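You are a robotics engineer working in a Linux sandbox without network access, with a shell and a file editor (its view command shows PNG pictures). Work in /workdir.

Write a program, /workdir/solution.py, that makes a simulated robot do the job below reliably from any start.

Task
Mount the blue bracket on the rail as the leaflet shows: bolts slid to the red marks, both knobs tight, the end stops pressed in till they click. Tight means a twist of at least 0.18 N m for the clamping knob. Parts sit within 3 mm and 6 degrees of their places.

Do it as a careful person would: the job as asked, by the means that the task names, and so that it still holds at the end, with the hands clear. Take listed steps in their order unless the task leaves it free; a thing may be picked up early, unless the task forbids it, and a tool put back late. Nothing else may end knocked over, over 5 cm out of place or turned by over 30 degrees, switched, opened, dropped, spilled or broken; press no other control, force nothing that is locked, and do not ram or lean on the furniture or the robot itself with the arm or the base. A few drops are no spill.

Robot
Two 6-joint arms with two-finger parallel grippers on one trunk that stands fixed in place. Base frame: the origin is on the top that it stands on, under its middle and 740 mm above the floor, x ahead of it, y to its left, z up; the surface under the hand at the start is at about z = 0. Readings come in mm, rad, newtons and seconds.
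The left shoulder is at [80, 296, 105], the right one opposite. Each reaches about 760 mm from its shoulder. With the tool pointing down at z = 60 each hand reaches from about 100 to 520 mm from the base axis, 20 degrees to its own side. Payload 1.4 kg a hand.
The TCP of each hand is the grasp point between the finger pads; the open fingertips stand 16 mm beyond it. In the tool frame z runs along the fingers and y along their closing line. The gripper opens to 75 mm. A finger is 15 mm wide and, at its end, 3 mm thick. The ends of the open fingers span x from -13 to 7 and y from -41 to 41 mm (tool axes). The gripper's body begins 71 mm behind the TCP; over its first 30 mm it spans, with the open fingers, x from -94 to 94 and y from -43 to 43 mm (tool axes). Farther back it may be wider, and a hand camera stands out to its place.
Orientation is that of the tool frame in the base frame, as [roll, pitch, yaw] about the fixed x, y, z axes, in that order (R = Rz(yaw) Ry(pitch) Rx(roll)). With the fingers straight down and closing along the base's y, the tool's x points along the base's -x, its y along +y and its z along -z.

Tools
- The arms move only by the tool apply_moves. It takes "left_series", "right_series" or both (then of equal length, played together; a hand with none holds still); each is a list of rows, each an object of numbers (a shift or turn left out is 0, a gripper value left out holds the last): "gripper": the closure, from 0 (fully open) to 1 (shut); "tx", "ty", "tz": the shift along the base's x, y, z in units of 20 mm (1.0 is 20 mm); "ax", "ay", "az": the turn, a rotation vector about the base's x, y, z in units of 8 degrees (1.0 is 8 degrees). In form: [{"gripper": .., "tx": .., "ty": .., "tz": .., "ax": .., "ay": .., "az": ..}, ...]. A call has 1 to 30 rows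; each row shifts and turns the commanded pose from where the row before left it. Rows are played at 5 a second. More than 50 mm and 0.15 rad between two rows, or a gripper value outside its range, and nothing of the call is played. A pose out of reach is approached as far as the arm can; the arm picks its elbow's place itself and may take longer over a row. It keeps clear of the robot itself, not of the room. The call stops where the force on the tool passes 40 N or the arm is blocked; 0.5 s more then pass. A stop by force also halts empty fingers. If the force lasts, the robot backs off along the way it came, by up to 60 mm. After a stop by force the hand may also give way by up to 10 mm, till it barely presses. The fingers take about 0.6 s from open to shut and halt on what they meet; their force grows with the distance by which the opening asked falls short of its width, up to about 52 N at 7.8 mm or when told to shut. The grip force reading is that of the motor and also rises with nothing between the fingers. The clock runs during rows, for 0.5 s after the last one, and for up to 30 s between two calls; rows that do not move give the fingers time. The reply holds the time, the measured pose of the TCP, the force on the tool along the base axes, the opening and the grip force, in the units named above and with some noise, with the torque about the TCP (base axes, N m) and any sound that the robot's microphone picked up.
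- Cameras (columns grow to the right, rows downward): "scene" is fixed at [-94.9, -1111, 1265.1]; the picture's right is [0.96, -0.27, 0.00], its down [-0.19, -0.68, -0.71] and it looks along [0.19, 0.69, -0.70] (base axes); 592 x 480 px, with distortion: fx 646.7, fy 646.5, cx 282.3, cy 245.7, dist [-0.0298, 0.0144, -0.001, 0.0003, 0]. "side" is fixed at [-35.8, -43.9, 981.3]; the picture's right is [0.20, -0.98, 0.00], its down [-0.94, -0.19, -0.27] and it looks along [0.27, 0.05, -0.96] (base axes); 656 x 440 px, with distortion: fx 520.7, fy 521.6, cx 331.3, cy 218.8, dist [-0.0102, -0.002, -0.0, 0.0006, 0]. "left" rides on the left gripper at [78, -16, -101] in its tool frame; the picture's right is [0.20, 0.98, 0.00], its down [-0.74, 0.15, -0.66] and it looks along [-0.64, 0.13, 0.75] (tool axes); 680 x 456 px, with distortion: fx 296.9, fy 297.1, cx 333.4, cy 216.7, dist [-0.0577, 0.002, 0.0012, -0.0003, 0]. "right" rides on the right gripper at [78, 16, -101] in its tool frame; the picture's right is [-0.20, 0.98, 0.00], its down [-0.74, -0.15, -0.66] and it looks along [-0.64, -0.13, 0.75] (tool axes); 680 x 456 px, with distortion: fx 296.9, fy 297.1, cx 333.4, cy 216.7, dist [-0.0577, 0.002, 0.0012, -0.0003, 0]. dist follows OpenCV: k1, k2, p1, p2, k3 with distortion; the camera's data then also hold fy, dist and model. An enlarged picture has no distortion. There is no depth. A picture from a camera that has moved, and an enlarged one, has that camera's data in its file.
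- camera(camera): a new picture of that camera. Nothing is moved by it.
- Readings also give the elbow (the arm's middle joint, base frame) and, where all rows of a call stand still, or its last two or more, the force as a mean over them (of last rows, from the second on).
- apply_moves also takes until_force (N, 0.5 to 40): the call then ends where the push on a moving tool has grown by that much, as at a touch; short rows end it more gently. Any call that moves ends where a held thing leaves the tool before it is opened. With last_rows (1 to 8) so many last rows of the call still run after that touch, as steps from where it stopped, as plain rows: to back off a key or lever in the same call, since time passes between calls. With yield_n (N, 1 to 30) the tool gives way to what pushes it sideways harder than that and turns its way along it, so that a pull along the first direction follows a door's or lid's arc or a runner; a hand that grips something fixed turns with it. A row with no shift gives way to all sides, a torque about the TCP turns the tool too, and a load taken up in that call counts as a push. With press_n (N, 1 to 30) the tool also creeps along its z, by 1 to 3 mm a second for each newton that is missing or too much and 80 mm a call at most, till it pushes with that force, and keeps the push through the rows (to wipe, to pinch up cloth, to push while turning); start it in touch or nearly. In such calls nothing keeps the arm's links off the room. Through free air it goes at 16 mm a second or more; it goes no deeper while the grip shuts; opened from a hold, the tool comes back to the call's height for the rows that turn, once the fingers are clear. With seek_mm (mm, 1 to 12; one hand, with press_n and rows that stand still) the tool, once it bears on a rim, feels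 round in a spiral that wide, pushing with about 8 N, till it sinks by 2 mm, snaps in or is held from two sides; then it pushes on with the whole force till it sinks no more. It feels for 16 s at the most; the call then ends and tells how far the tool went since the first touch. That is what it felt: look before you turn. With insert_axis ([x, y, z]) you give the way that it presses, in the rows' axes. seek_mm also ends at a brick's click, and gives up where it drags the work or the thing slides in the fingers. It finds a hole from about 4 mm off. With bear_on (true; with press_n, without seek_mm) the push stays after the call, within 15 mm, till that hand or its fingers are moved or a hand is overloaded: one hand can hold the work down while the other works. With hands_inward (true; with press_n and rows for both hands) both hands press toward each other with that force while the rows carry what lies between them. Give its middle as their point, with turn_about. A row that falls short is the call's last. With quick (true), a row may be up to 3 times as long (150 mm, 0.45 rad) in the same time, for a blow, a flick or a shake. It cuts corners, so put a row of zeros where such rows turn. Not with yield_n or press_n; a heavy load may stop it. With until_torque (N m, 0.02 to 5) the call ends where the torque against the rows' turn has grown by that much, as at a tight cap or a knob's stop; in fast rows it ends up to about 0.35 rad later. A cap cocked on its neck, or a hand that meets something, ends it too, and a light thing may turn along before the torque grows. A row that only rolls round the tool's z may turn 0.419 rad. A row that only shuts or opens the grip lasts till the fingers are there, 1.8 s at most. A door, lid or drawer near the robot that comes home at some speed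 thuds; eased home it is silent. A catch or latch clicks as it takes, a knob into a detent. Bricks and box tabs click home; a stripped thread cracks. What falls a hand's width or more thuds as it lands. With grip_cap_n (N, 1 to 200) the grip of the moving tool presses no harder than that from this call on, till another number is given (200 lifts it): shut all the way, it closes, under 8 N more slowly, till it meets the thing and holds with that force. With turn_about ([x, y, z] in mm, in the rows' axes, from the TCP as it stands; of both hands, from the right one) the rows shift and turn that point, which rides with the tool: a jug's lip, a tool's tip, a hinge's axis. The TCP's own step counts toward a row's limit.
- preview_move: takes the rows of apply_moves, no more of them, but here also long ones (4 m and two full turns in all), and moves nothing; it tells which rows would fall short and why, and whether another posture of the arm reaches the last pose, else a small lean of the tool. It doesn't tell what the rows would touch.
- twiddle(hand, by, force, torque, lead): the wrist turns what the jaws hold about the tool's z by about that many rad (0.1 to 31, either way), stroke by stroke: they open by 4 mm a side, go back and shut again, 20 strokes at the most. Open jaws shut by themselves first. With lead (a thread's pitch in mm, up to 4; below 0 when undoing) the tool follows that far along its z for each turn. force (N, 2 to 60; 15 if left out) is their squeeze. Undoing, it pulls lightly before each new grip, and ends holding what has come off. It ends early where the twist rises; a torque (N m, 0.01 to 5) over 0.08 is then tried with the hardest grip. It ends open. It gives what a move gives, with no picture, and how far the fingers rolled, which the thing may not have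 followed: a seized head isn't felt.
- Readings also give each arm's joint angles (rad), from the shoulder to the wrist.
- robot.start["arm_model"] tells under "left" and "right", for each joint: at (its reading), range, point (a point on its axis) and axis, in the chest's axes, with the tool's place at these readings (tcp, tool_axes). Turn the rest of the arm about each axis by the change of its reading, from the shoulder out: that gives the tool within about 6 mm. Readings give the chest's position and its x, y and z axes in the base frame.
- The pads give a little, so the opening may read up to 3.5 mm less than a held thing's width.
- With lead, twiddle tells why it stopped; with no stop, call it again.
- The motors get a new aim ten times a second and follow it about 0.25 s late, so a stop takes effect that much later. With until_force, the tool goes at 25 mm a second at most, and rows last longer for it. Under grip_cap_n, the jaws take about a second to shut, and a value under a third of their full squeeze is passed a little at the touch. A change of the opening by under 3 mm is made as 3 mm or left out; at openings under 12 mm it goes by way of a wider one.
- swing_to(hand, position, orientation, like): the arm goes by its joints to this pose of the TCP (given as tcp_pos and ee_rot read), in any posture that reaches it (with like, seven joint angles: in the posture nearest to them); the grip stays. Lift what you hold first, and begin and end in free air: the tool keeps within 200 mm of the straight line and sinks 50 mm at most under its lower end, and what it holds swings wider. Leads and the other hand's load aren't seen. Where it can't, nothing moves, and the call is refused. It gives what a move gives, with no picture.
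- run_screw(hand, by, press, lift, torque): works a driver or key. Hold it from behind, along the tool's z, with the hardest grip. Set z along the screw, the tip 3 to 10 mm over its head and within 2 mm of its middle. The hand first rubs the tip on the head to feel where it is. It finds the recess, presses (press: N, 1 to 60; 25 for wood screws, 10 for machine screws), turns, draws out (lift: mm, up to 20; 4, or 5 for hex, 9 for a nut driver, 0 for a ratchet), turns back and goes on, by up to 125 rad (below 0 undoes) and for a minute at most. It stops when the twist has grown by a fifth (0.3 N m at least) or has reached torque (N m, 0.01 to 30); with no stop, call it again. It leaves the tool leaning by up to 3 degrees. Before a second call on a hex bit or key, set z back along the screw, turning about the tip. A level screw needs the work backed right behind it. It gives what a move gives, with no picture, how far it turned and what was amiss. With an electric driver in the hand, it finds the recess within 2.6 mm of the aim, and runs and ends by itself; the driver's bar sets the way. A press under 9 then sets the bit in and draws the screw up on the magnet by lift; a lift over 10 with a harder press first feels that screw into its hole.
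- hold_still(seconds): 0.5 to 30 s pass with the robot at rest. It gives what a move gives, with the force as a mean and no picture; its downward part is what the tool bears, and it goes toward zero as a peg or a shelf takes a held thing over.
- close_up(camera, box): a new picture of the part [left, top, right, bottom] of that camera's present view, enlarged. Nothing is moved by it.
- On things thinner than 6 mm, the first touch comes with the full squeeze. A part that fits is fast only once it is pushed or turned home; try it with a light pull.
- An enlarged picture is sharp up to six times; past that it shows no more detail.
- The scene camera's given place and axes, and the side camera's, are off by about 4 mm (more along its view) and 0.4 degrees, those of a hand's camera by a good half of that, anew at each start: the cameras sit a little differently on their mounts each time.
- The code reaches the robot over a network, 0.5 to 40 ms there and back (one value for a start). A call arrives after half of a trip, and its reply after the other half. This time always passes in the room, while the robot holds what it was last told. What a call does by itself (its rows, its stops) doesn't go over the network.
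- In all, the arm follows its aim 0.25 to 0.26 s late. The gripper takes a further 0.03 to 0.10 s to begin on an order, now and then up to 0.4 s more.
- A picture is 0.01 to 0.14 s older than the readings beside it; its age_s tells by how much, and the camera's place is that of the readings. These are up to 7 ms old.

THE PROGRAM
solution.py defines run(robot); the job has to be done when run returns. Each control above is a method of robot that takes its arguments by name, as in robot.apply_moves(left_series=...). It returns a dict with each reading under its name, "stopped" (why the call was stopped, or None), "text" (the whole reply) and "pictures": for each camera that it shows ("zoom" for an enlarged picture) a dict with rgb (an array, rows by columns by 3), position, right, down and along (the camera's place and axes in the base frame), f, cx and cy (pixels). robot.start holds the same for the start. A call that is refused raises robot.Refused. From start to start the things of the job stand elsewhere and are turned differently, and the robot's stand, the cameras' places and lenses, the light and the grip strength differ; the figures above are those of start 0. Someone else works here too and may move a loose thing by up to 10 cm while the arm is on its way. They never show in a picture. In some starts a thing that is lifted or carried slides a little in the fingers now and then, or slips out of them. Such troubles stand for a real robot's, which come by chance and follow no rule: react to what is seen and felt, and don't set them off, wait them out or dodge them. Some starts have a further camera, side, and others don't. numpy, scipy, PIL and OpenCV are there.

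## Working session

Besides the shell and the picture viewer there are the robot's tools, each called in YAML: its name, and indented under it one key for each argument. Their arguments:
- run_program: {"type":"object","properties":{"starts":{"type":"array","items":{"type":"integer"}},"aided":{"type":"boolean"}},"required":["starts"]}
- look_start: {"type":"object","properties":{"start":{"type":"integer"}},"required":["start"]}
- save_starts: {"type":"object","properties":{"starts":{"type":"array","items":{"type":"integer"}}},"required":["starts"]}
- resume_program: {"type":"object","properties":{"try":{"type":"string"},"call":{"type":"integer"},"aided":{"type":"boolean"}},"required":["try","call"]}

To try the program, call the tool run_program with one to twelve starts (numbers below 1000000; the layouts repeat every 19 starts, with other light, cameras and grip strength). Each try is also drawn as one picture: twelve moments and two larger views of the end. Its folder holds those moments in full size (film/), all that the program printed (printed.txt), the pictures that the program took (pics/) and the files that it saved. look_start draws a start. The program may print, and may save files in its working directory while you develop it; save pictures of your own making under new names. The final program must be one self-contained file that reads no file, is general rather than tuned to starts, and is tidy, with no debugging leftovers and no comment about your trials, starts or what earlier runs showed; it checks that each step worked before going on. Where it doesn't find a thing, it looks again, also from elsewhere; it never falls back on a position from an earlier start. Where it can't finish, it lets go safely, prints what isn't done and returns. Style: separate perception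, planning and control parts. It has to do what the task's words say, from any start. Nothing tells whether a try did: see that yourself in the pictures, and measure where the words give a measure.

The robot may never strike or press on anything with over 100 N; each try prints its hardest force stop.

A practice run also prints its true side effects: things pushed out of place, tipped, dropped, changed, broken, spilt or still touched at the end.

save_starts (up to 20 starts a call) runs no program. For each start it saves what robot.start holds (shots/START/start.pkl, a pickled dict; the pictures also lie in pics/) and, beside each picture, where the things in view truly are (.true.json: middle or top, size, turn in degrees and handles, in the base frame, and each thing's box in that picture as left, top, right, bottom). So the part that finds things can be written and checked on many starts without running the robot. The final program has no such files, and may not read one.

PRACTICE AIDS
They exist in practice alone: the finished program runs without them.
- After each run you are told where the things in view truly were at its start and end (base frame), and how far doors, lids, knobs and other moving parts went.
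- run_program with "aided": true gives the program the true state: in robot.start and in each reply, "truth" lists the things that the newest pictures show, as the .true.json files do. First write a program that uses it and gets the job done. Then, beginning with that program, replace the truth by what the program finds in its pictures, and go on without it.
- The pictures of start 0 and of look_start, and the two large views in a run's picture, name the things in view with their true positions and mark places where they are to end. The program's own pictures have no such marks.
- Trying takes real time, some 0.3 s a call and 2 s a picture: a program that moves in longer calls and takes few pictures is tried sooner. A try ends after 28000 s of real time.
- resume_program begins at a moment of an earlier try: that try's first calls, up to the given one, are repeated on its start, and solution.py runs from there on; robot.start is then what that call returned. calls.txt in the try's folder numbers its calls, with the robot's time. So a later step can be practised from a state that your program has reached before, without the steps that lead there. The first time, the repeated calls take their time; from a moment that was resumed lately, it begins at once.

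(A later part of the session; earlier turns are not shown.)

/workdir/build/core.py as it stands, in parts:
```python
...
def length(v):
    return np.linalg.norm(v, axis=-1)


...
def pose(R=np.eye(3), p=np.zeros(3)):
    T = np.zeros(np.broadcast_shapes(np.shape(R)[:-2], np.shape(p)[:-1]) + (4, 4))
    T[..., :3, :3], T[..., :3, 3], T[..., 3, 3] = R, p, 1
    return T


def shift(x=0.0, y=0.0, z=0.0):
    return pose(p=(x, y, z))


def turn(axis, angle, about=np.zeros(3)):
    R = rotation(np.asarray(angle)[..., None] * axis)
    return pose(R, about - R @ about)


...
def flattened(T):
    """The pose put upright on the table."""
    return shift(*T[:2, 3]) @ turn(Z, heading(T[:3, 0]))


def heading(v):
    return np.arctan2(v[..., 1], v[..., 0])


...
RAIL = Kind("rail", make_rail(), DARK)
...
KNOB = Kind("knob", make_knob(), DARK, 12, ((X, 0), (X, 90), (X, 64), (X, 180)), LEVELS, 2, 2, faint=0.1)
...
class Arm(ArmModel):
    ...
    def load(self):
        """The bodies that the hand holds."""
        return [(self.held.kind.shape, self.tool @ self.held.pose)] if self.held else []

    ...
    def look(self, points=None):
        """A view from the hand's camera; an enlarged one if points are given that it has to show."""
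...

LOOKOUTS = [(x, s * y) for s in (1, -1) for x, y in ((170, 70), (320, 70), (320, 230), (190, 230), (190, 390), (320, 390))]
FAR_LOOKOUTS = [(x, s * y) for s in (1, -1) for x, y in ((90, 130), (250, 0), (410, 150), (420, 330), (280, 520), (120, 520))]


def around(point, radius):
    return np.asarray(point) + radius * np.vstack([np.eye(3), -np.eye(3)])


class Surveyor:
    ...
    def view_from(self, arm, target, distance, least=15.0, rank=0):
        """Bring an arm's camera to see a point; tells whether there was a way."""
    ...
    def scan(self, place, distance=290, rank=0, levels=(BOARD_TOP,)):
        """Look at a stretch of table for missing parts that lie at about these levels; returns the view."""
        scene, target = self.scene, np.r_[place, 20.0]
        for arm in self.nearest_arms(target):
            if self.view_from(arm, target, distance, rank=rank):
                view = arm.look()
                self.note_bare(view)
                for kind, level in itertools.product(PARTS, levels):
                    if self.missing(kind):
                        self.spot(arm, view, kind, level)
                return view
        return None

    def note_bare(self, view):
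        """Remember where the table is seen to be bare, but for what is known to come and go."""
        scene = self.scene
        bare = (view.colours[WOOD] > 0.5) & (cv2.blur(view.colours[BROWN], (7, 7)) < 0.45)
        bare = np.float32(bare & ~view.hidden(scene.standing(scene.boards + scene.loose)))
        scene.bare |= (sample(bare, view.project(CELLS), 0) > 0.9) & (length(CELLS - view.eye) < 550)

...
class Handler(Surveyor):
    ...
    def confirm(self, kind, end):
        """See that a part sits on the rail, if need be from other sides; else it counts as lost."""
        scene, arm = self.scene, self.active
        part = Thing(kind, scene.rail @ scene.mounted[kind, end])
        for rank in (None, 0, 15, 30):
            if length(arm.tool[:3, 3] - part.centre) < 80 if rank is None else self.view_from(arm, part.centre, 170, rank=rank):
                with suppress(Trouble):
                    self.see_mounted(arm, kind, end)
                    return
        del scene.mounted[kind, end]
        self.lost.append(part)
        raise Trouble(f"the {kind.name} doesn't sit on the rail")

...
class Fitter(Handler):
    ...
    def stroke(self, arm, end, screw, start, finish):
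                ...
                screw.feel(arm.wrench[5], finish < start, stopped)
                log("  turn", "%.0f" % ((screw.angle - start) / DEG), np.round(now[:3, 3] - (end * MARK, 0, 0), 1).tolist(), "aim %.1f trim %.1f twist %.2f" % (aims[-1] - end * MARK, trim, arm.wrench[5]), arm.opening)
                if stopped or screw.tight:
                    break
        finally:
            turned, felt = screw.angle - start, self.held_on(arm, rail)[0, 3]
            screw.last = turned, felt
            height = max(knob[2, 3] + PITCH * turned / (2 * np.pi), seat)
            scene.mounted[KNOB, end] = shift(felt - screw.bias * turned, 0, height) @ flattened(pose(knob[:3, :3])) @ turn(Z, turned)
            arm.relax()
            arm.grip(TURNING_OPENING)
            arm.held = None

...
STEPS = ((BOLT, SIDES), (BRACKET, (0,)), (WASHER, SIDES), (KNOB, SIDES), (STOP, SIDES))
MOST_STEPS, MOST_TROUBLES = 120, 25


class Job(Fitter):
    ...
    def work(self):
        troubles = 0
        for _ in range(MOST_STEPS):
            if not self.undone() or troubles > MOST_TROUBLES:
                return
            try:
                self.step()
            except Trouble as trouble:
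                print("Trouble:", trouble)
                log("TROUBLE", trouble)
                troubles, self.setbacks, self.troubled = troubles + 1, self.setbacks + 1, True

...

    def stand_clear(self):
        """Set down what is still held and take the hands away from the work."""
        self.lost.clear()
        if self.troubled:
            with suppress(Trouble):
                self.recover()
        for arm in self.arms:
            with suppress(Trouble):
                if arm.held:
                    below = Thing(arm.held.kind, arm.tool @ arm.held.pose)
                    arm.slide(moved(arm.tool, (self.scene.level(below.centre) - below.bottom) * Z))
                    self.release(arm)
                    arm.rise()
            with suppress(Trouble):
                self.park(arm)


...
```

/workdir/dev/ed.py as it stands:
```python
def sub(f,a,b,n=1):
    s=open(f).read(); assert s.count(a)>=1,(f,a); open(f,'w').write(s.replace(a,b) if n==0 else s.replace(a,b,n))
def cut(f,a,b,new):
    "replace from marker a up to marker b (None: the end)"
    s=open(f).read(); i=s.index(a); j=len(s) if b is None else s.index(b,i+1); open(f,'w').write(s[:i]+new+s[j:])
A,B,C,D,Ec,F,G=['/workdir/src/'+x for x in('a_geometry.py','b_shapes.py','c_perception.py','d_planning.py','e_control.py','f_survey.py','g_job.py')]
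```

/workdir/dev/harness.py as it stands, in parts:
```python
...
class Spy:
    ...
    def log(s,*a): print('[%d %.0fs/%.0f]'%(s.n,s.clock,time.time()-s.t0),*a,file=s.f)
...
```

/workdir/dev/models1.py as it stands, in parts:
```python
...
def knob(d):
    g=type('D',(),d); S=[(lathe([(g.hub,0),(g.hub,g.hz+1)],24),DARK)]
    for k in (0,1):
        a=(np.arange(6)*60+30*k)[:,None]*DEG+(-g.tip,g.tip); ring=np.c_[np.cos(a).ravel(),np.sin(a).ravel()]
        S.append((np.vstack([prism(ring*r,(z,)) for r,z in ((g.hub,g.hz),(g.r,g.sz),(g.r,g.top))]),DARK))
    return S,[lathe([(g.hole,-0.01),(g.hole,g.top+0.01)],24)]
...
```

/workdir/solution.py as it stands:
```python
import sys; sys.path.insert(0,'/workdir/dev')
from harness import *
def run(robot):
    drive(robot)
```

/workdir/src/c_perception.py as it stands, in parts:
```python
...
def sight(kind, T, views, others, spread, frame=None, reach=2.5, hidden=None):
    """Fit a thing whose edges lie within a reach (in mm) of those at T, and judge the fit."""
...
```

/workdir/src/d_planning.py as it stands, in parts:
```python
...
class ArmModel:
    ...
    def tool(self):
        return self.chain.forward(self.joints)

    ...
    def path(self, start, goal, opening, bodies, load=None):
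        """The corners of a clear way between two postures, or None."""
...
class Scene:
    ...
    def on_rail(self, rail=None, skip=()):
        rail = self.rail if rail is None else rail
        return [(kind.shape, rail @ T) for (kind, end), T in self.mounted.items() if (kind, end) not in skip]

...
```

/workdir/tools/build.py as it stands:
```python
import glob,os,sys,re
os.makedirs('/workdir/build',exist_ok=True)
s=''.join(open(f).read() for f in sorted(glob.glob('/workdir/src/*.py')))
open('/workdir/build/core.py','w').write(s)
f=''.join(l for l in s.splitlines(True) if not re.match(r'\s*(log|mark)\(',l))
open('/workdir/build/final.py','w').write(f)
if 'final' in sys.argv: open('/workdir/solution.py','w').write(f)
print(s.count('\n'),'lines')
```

```bash
cd /workdir && cat > tmp/e.py <<'EOF'
import sys; sys.path.insert(0,'/workdir/dev')
from ed import *
cut(F,"LOOKOUTS = [","def around(",'''LOOKOUTS = [(x, s * y) for s in (1, -1)
            for x, y in ((170, 70), (320, 70), (320, 230), (190, 230), (190, 390), (320, 390))]
FAR_LOOKOUTS = [(x, s * y) for s in (1, -1)
                for x, y in ((90, 130), (250, 0), (410, 150), (420, 330), (280, 520), (120, 520))]


''')
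sub(F,"        scene, target = self.scene, np.r_[place, 20.0]\n","        target = np.r_[place, 20.0]\n")
sub(G,'''        scene = self.scene
        found = sight(RAIL, scene.rail, [arm.look()], scene.on_rail() + arm.load(), (2, 2, 2, 0.008, 0.008, 0.01), reach=4)
''','''        others = self.scene.on_rail() + arm.load()
        found = sight(RAIL, self.scene.rail, [arm.look()], others, (2, 2, 2, 0.008, 0.008, 0.01), reach=4)
''')
sub(G,'''        for rank in (None, 0, 15, 30):
            if length(arm.tool[:3, 3] - part.centre) < 80 if rank is None else self.view_from(arm, part.centre, 170, rank=rank):
''','''        close = length(arm.tool[:3, 3] - part.centre) < 80
        for rank in (None, 0, 15, 30):
            if close if rank is None else self.view_from(arm, part.centre, 170, rank=rank):
''')
sub(G,'''            scene.mounted[KNOB, end] = shift(felt - screw.bias * turned, 0, height) @ flattened(pose(knob[:3, :3])) @ turn(Z, turned)
''','''            facing = turn(Z, heading(knob[:3, 0]) + turned)
            scene.mounted[KNOB, end] = shift(felt - screw.bias * turned, 0, height) @ facing
''')
sub(G,"MOST_STEPS, MOST_TROUBLES = 120, 25\n","MOST_STEPS, MOST_TROUBLES = 120, 25\nMISHAPS = (Trouble, ValueError, IndexError, cv2.error)   # a fit or a plan may also fail numerically\n")
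sub(G,"            except Trouble as trouble:\n","            except MISHAPS as trouble:\n")
sub(G,'log("TROUBLE", trouble)','log("TROUBLE", trouble if isinstance(trouble, Trouble) else __import__("traceback").format_exc())')
s=open(G).read(); i=s.index("    def stand_clear"); s=s[:i]+s[i:].replace("suppress(Trouble)","suppress(*MISHAPS)"); open(G,'w').write(s)
EOF
python tmp/e.py && cp solution.py dev/driver.py && python tools/build.py final && python dev/lint.py | grep -v "unused local" && python -m py_compile solution.py && grep -n "log(\|mark(" solution.py | head
```

```text
2432 lines
long lines []
400:    red, green, blue = np.moveaxis(np.log(image + np.float32(8)), -1, 0)
694:        edges = edge_directions(np.log(sample(view.image, pixels) + 20), 0.06)
797:    level = np.log(sample(view.image, view.project(transform(T, lines))).sum(-1) + 30)
850:    order = np.argsort(abs(np.log(share / 0.7)))
```

run_program:
  starts: [57,60,61,75]

```text
start 57: the program ran to its end; ended at 1793 s after 1138 calls; force stops 0; side effects: none; picture: runs/031_start57/film.png
truly, at the start (base frame, mm): slotted rail middle [198.0, 47.0, 27.0], turned 179.0 degrees; angle bracket middle [297.0, -205.0, 35.0], turned -90.0 degrees; short slot bolt middle [326.0, 322.0, 28.0], turned 74.0 degrees; gold washer middle [226.0, 305.0, 23.0], turned -111.0 degrees; short slot bolt middle [286.0, 302.0, 28.0], turned -78.0 degrees; gold washer middle [201.0, 239.0, 23.0], turned -111.0 degrees; clamping knob middle [209.0, -149.0, 24.0], turned -54.0 degrees; end stop middle [237.0, -315.0, 24.0], turned -90.0 degrees; clamping knob middle [236.0, -262.0, 24.0], turned 109.0 degrees; end stop middle [297.0, -315.0, 24.0], turned -90.0 degrees; rail leaflet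 middle [543.0, 121.0, 133.0], turned -75.0 degrees; bracket board middle [265.0, -240.0, 10.0], turned -90.0 degrees; short bolt board middle [250.0, 285.0, 12.0], turned -111.0 degrees
truly, at the end (base frame, mm): slotted rail middle [198.0, 47.0, 27.0], turned 179.0 degrees; angle bracket middle [199.0, 41.0, 77.0], turned 179.0 degrees; short slot bolt middle [235.0, 46.0, 59.0], turned -5.0 degrees; gold washer middle [235.0, 46.0, 61.0], turned -105.0 degrees; short slot bolt middle [160.0, 48.0, 59.0], turned 175.0 degrees; gold washer middle [161.0, 48.0, 61.0], turned -129.0 degrees; clamping knob middle [160.0, 48.0, 75.0], turned 58.0 degrees; end stop middle [120.0, 48.0, 58.0], turned 179.0 degrees; clamping knob middle [235.0, 46.0, 75.0], turned -166.0 degrees; end stop middle [276.0, 46.0, 58.0], turned -2.0 degrees; blue cloth middle [135.0, -682.0, 20.0], its own corners [[141.0, -562.0, 1.0], [179.0, -674.0, 3.0], [58.0, -740.0, 1.0], [79.0, -615.0, 1.0]], 29% lying open; short bolt board middle [250.0, 285.0, 12.0], turned -111.0 degrees; bracket board middle [265.0, -240.0, 10.0], turned -90.0 degrees
Trouble: the knob isn't where it was
The bracket is mounted: both knobs are tight and both end stops have clicked.

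start 60: the program ran to its end; ended at 1774 s after 1146 calls; force stops 0; side effects: none; picture: runs/031_start60/film.png
truly, at the start (base frame, mm): slotted rail middle [203.0, -20.0, 27.0], turned -11.0 degrees; angle bracket middle [309.0, -262.0, 35.0], turned 70.0 degrees; short slot bolt middle [221.0, 319.0, 28.0], turned 136.0 degrees; gold washer middle [250.0, 263.0, 23.0], turned -86.0 degrees; short slot bolt middle [270.0, 327.0, 28.0], turned 173.0 degrees; gold washer middle [256.0, 193.0, 23.0], turned -86.0 degrees; clamping knob middle [214.0, -203.0, 24.0], turned 82.0 degrees; end stop middle [237.0, -365.0, 24.0], turned -90.0 degrees; clamping knob middle [225.0, -289.0, 24.0], turned -90.0 degrees; end stop middle [297.0, -365.0, 24.0], turned -90.0 degrees; short bolt board middle [281.0, 256.0, 12.0], turned -86.0 degrees; bracket board middle [265.0, -290.0, 10.0], turned -90.0 degrees; rail leaflet middle [484.0, 14.0, 133.0], turned -95.0 degrees
truly, at the end (base frame, mm): slotted rail middle [203.0, -20.0, 27.0], turned -11.0 degrees; angle bracket middle [205.0, -15.0, 77.0], turned -11.0 degrees; short slot bolt middle [241.0, -27.0, 59.0], turned 165.0 degrees; gold washer middle [167.0, -13.0, 61.0], turned 72.0 degrees; short slot bolt middle [166.0, -13.0, 59.0], turned 165.0 degrees; gold washer middle [241.0, -27.0, 61.0], turned 119.0 degrees; clamping knob middle [166.0, -13.0, 75.0], turned -140.0 degrees; end stop middle [126.0, -5.0, 58.0], turned 169.0 degrees; clamping knob middle [241.0, -27.0, 75.0], turned 66.0 degrees; end stop middle [280.0, -35.0, 58.0], turned -11.0 degrees; blue cloth middle [135.0, -732.0, 20.0], its own corners [[141.0, -612.0, 1.0], [179.0, -724.0, 3.0], [58.0,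 -790.0, 1.0], [79.0, -665.0, 1.0]], 29% lying open; bracket board middle [265.0, -290.0, 10.0], turned -90.0 degrees; short bolt board middle [281.0, 256.0, 12.0], turned -86.0 degrees
The bracket is mounted: both knobs are tight and both end stops have clicked.

start 61: the program ran to its end; ended at 1891 s after 1269 calls; force stops 0; side effects: none; picture: runs/031_start61/film.png
truly, at the start (base frame, mm): slotted rail middle [240.0, 21.0, 27.0], turned 176.0 degrees; angle bracket middle [297.0, -266.0, 35.0], turned -74.0 degrees; short slot bolt middle [299.0, 272.0, 28.0], turned 23.0 degrees; gold washer middle [253.0, 203.0, 23.0], turned -69.0 degrees; short slot bolt middle [232.0, 291.0, 28.0], turned -147.0 degrees; gold washer middle [277.0, 138.0, 23.0], turned -69.0 degrees; clamping knob middle [225.0, -221.0, 24.0], turned -90.0 degrees; end stop middle [237.0, -365.0, 24.0], turned -90.0 degrees; clamping knob middle [223.0, -329.0, 24.0], turned -94.0 degrees; end stop middle [297.0, -365.0, 24.0], turned -90.0 degrees; bracket board middle [265.0, -290.0, 10.0], turned -90.0 degrees; short bolt board middle [284.0, 204.0, 12.0], turned -69.0 degrees; rail leaflet middle [544.0, -28.0, 133.0], turned -91.0 degrees
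truly, at the end (base frame, mm): slotted rail middle [240.0, 21.0, 27.0], turned 176.0 degrees; angle bracket middle [240.0, 15.0, 77.0], turned 176.0 degrees; short slot bolt middle [279.0, 18.0, 59.0], turned 171.0 degrees; gold washer middle [201.0, 24.0, 61.0], turned -62.0 degrees; short slot bolt middle [202.0, 24.0, 59.0], turned 172.0 degrees; gold washer middle [279.0, 18.0, 61.0], turned -52.0 degrees; clamping knob middle [202.0, 24.0, 75.0], turned 38.0 degrees; end stop middle [318.0, 15.0, 58.0], turned -4.0 degrees; clamping knob middle [279.0, 18.0, 75.0], turned 57.0 degrees; end stop middle [162.0, 27.0, 58.0], turned -4.0 degrees; blue cloth middle [135.0, -732.0, 20.0], its own corners [[141.0, -612.0, 1.0], [179.0, -724.0, 3.0], [58.0, -790.0, 1.0], [79.0, -665.0, 1.0]], 29% lying open; bracket board middle [265.0, -290.0, 10.0], turned -90.0 degrees; short bolt board middle [284.0, 204.0, 12.0], turned -69.0 degrees
The bracket is mounted: both knobs are tight and both end stops have clicked.

start 75: the program ran to its end; ended at 1935 s after 1171 calls; force stops 0; side effects: none; picture: runs/031_start75/film.png
truly, at the start (base frame, mm): slotted rail middle [204.0, 24.0, 27.0], turned 67.0 degrees; angle bracket middle [297.0, -205.0, 35.0], turned -90.0 degrees; short slot bolt middle [278.0, 255.0, 28.0], turned -160.0 degrees; gold washer middle [229.0, 318.0, 23.0], turned -109.0 degrees; short slot bolt middle [257.0, 158.0, 6.0], turned -109.0 degrees; gold washer middle [207.0, 252.0, 23.0], turned -109.0 degrees; clamping knob middle [225.0, -171.0, 24.0], turned -90.0 degrees; end stop middle [237.0, -315.0, 24.0], turned -90.0 degrees; clamping knob middle [225.0, -239.0, 24.0], turned -90.0 degrees; end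 stop middle [348.0, -294.0, 11.0], turned 25.0 degrees; short bolt board middle [255.0, 299.0, 12.0], turned -109.0 degrees; bracket board middle [265.0, -240.0, 10.0], turned -90.0 degrees; rail leaflet middle [505.0, 44.0, 133.0], turned -75.0 degrees
truly, at the end (base frame, mm): slotted rail middle [204.0, 24.0, 27.0], turned 67.0 degrees; angle bracket middle [198.0, 26.0, 77.0], turned 67.0 degrees; short slot bolt middle [219.0, 58.0, 59.0], turned -117.0 degrees; gold washer middle [189.0, -10.0, 61.0], turned -129.0 degrees; short slot bolt middle [189.0, -10.0, 59.0], turned -117.0 degrees; gold washer middle [218.0, 57.0, 61.0], turned -100.0 degrees; clamping knob middle [189.0, -10.0, 75.0], turned -144.0 degrees; end stop middle [173.0, -48.0, 58.0], turned 67.0 degrees; clamping knob middle [219.0, 58.0, 75.0], turned 4.0 degrees; end stop middle [235.0, 96.0, 58.0], turned 67.0 degrees; blue cloth middle [135.0, -682.0, 20.0], its own corners [[141.0, -562.0, 1.0], [179.0, -674.0, 3.0], [58.0, -740.0, 1.0], [79.0, -615.0, 1.0]], 29% lying open; short bolt board middle [255.0, 299.0, 12.0], turned -109.0 degrees; bracket board middle [265.0, -240.0, 10.0], turned -90.0 degrees
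Trouble: the knob isn't where it was
The bracket is mounted: both knobs are tight and both end stops have clicked.
```

```bash
cd /workdir && cp solution.py tmp/solution031.py && rm -rf tmp/src031 && cp -r src tmp/src031 && diff -q solution.py build/final.py; wc -l solution.py; df -h /workdir | tail -1; du -sh runs
```

```text
2411 solution.py
/dev/vda        252G   14G   69G  17% /
12G	runs
```

View /workdir/runs/031_start75/film.png

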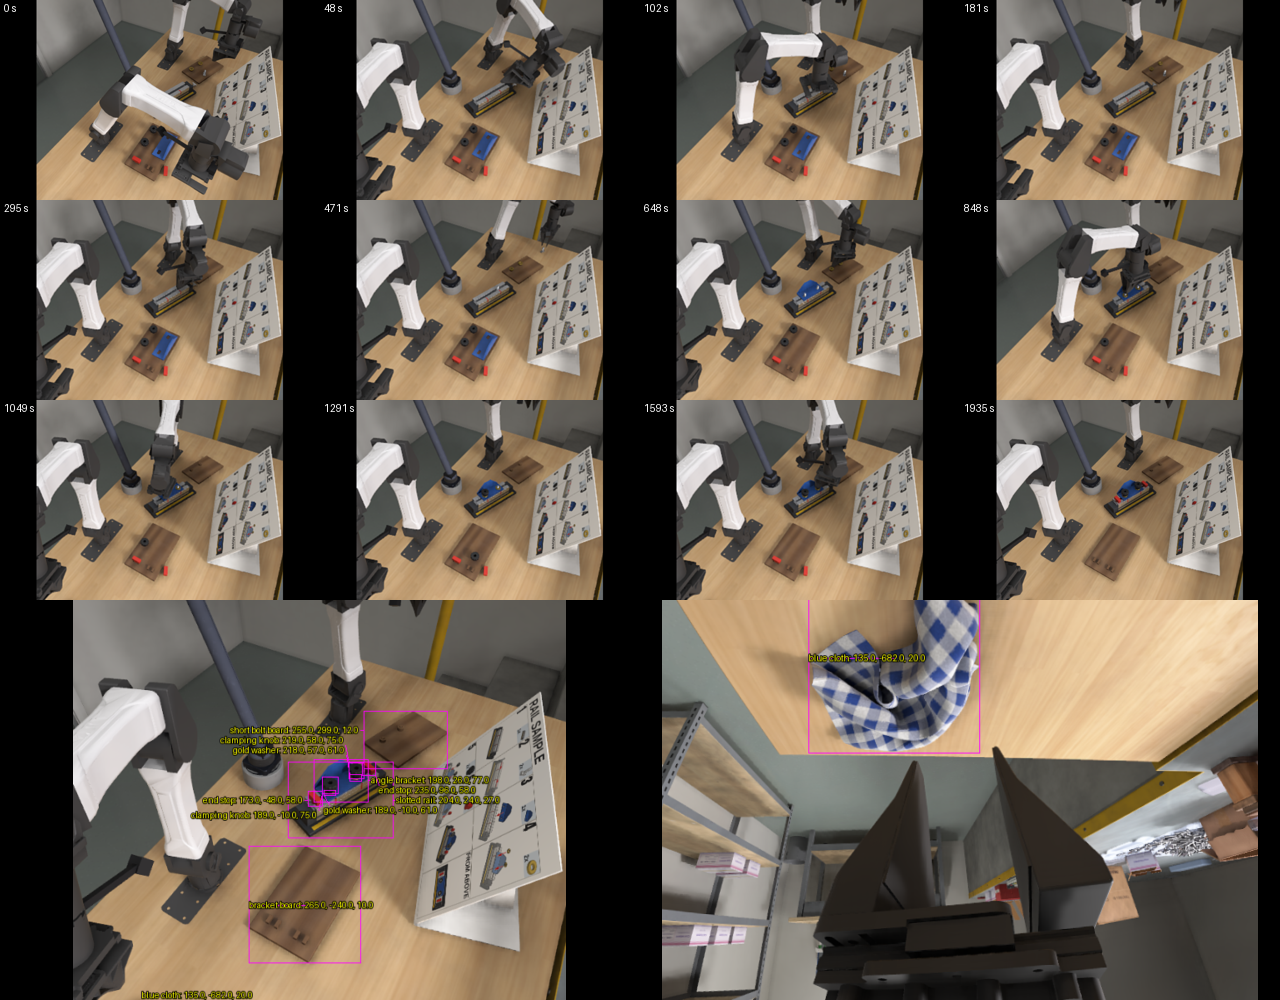

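```bash
cd /workdir && cmp solution.py build/final.py && cmp solution.py tmp/solution031.py && wc -l solution.py && ls runs | tail -8 && df -h . | tail -1
```

```text
2411 solution.py
030_start48
030_start49
030_start50
030_start56
031_start57
031_start60
031_start61
031_start75
/dev/vda        252G   14G   69G  17% /
```

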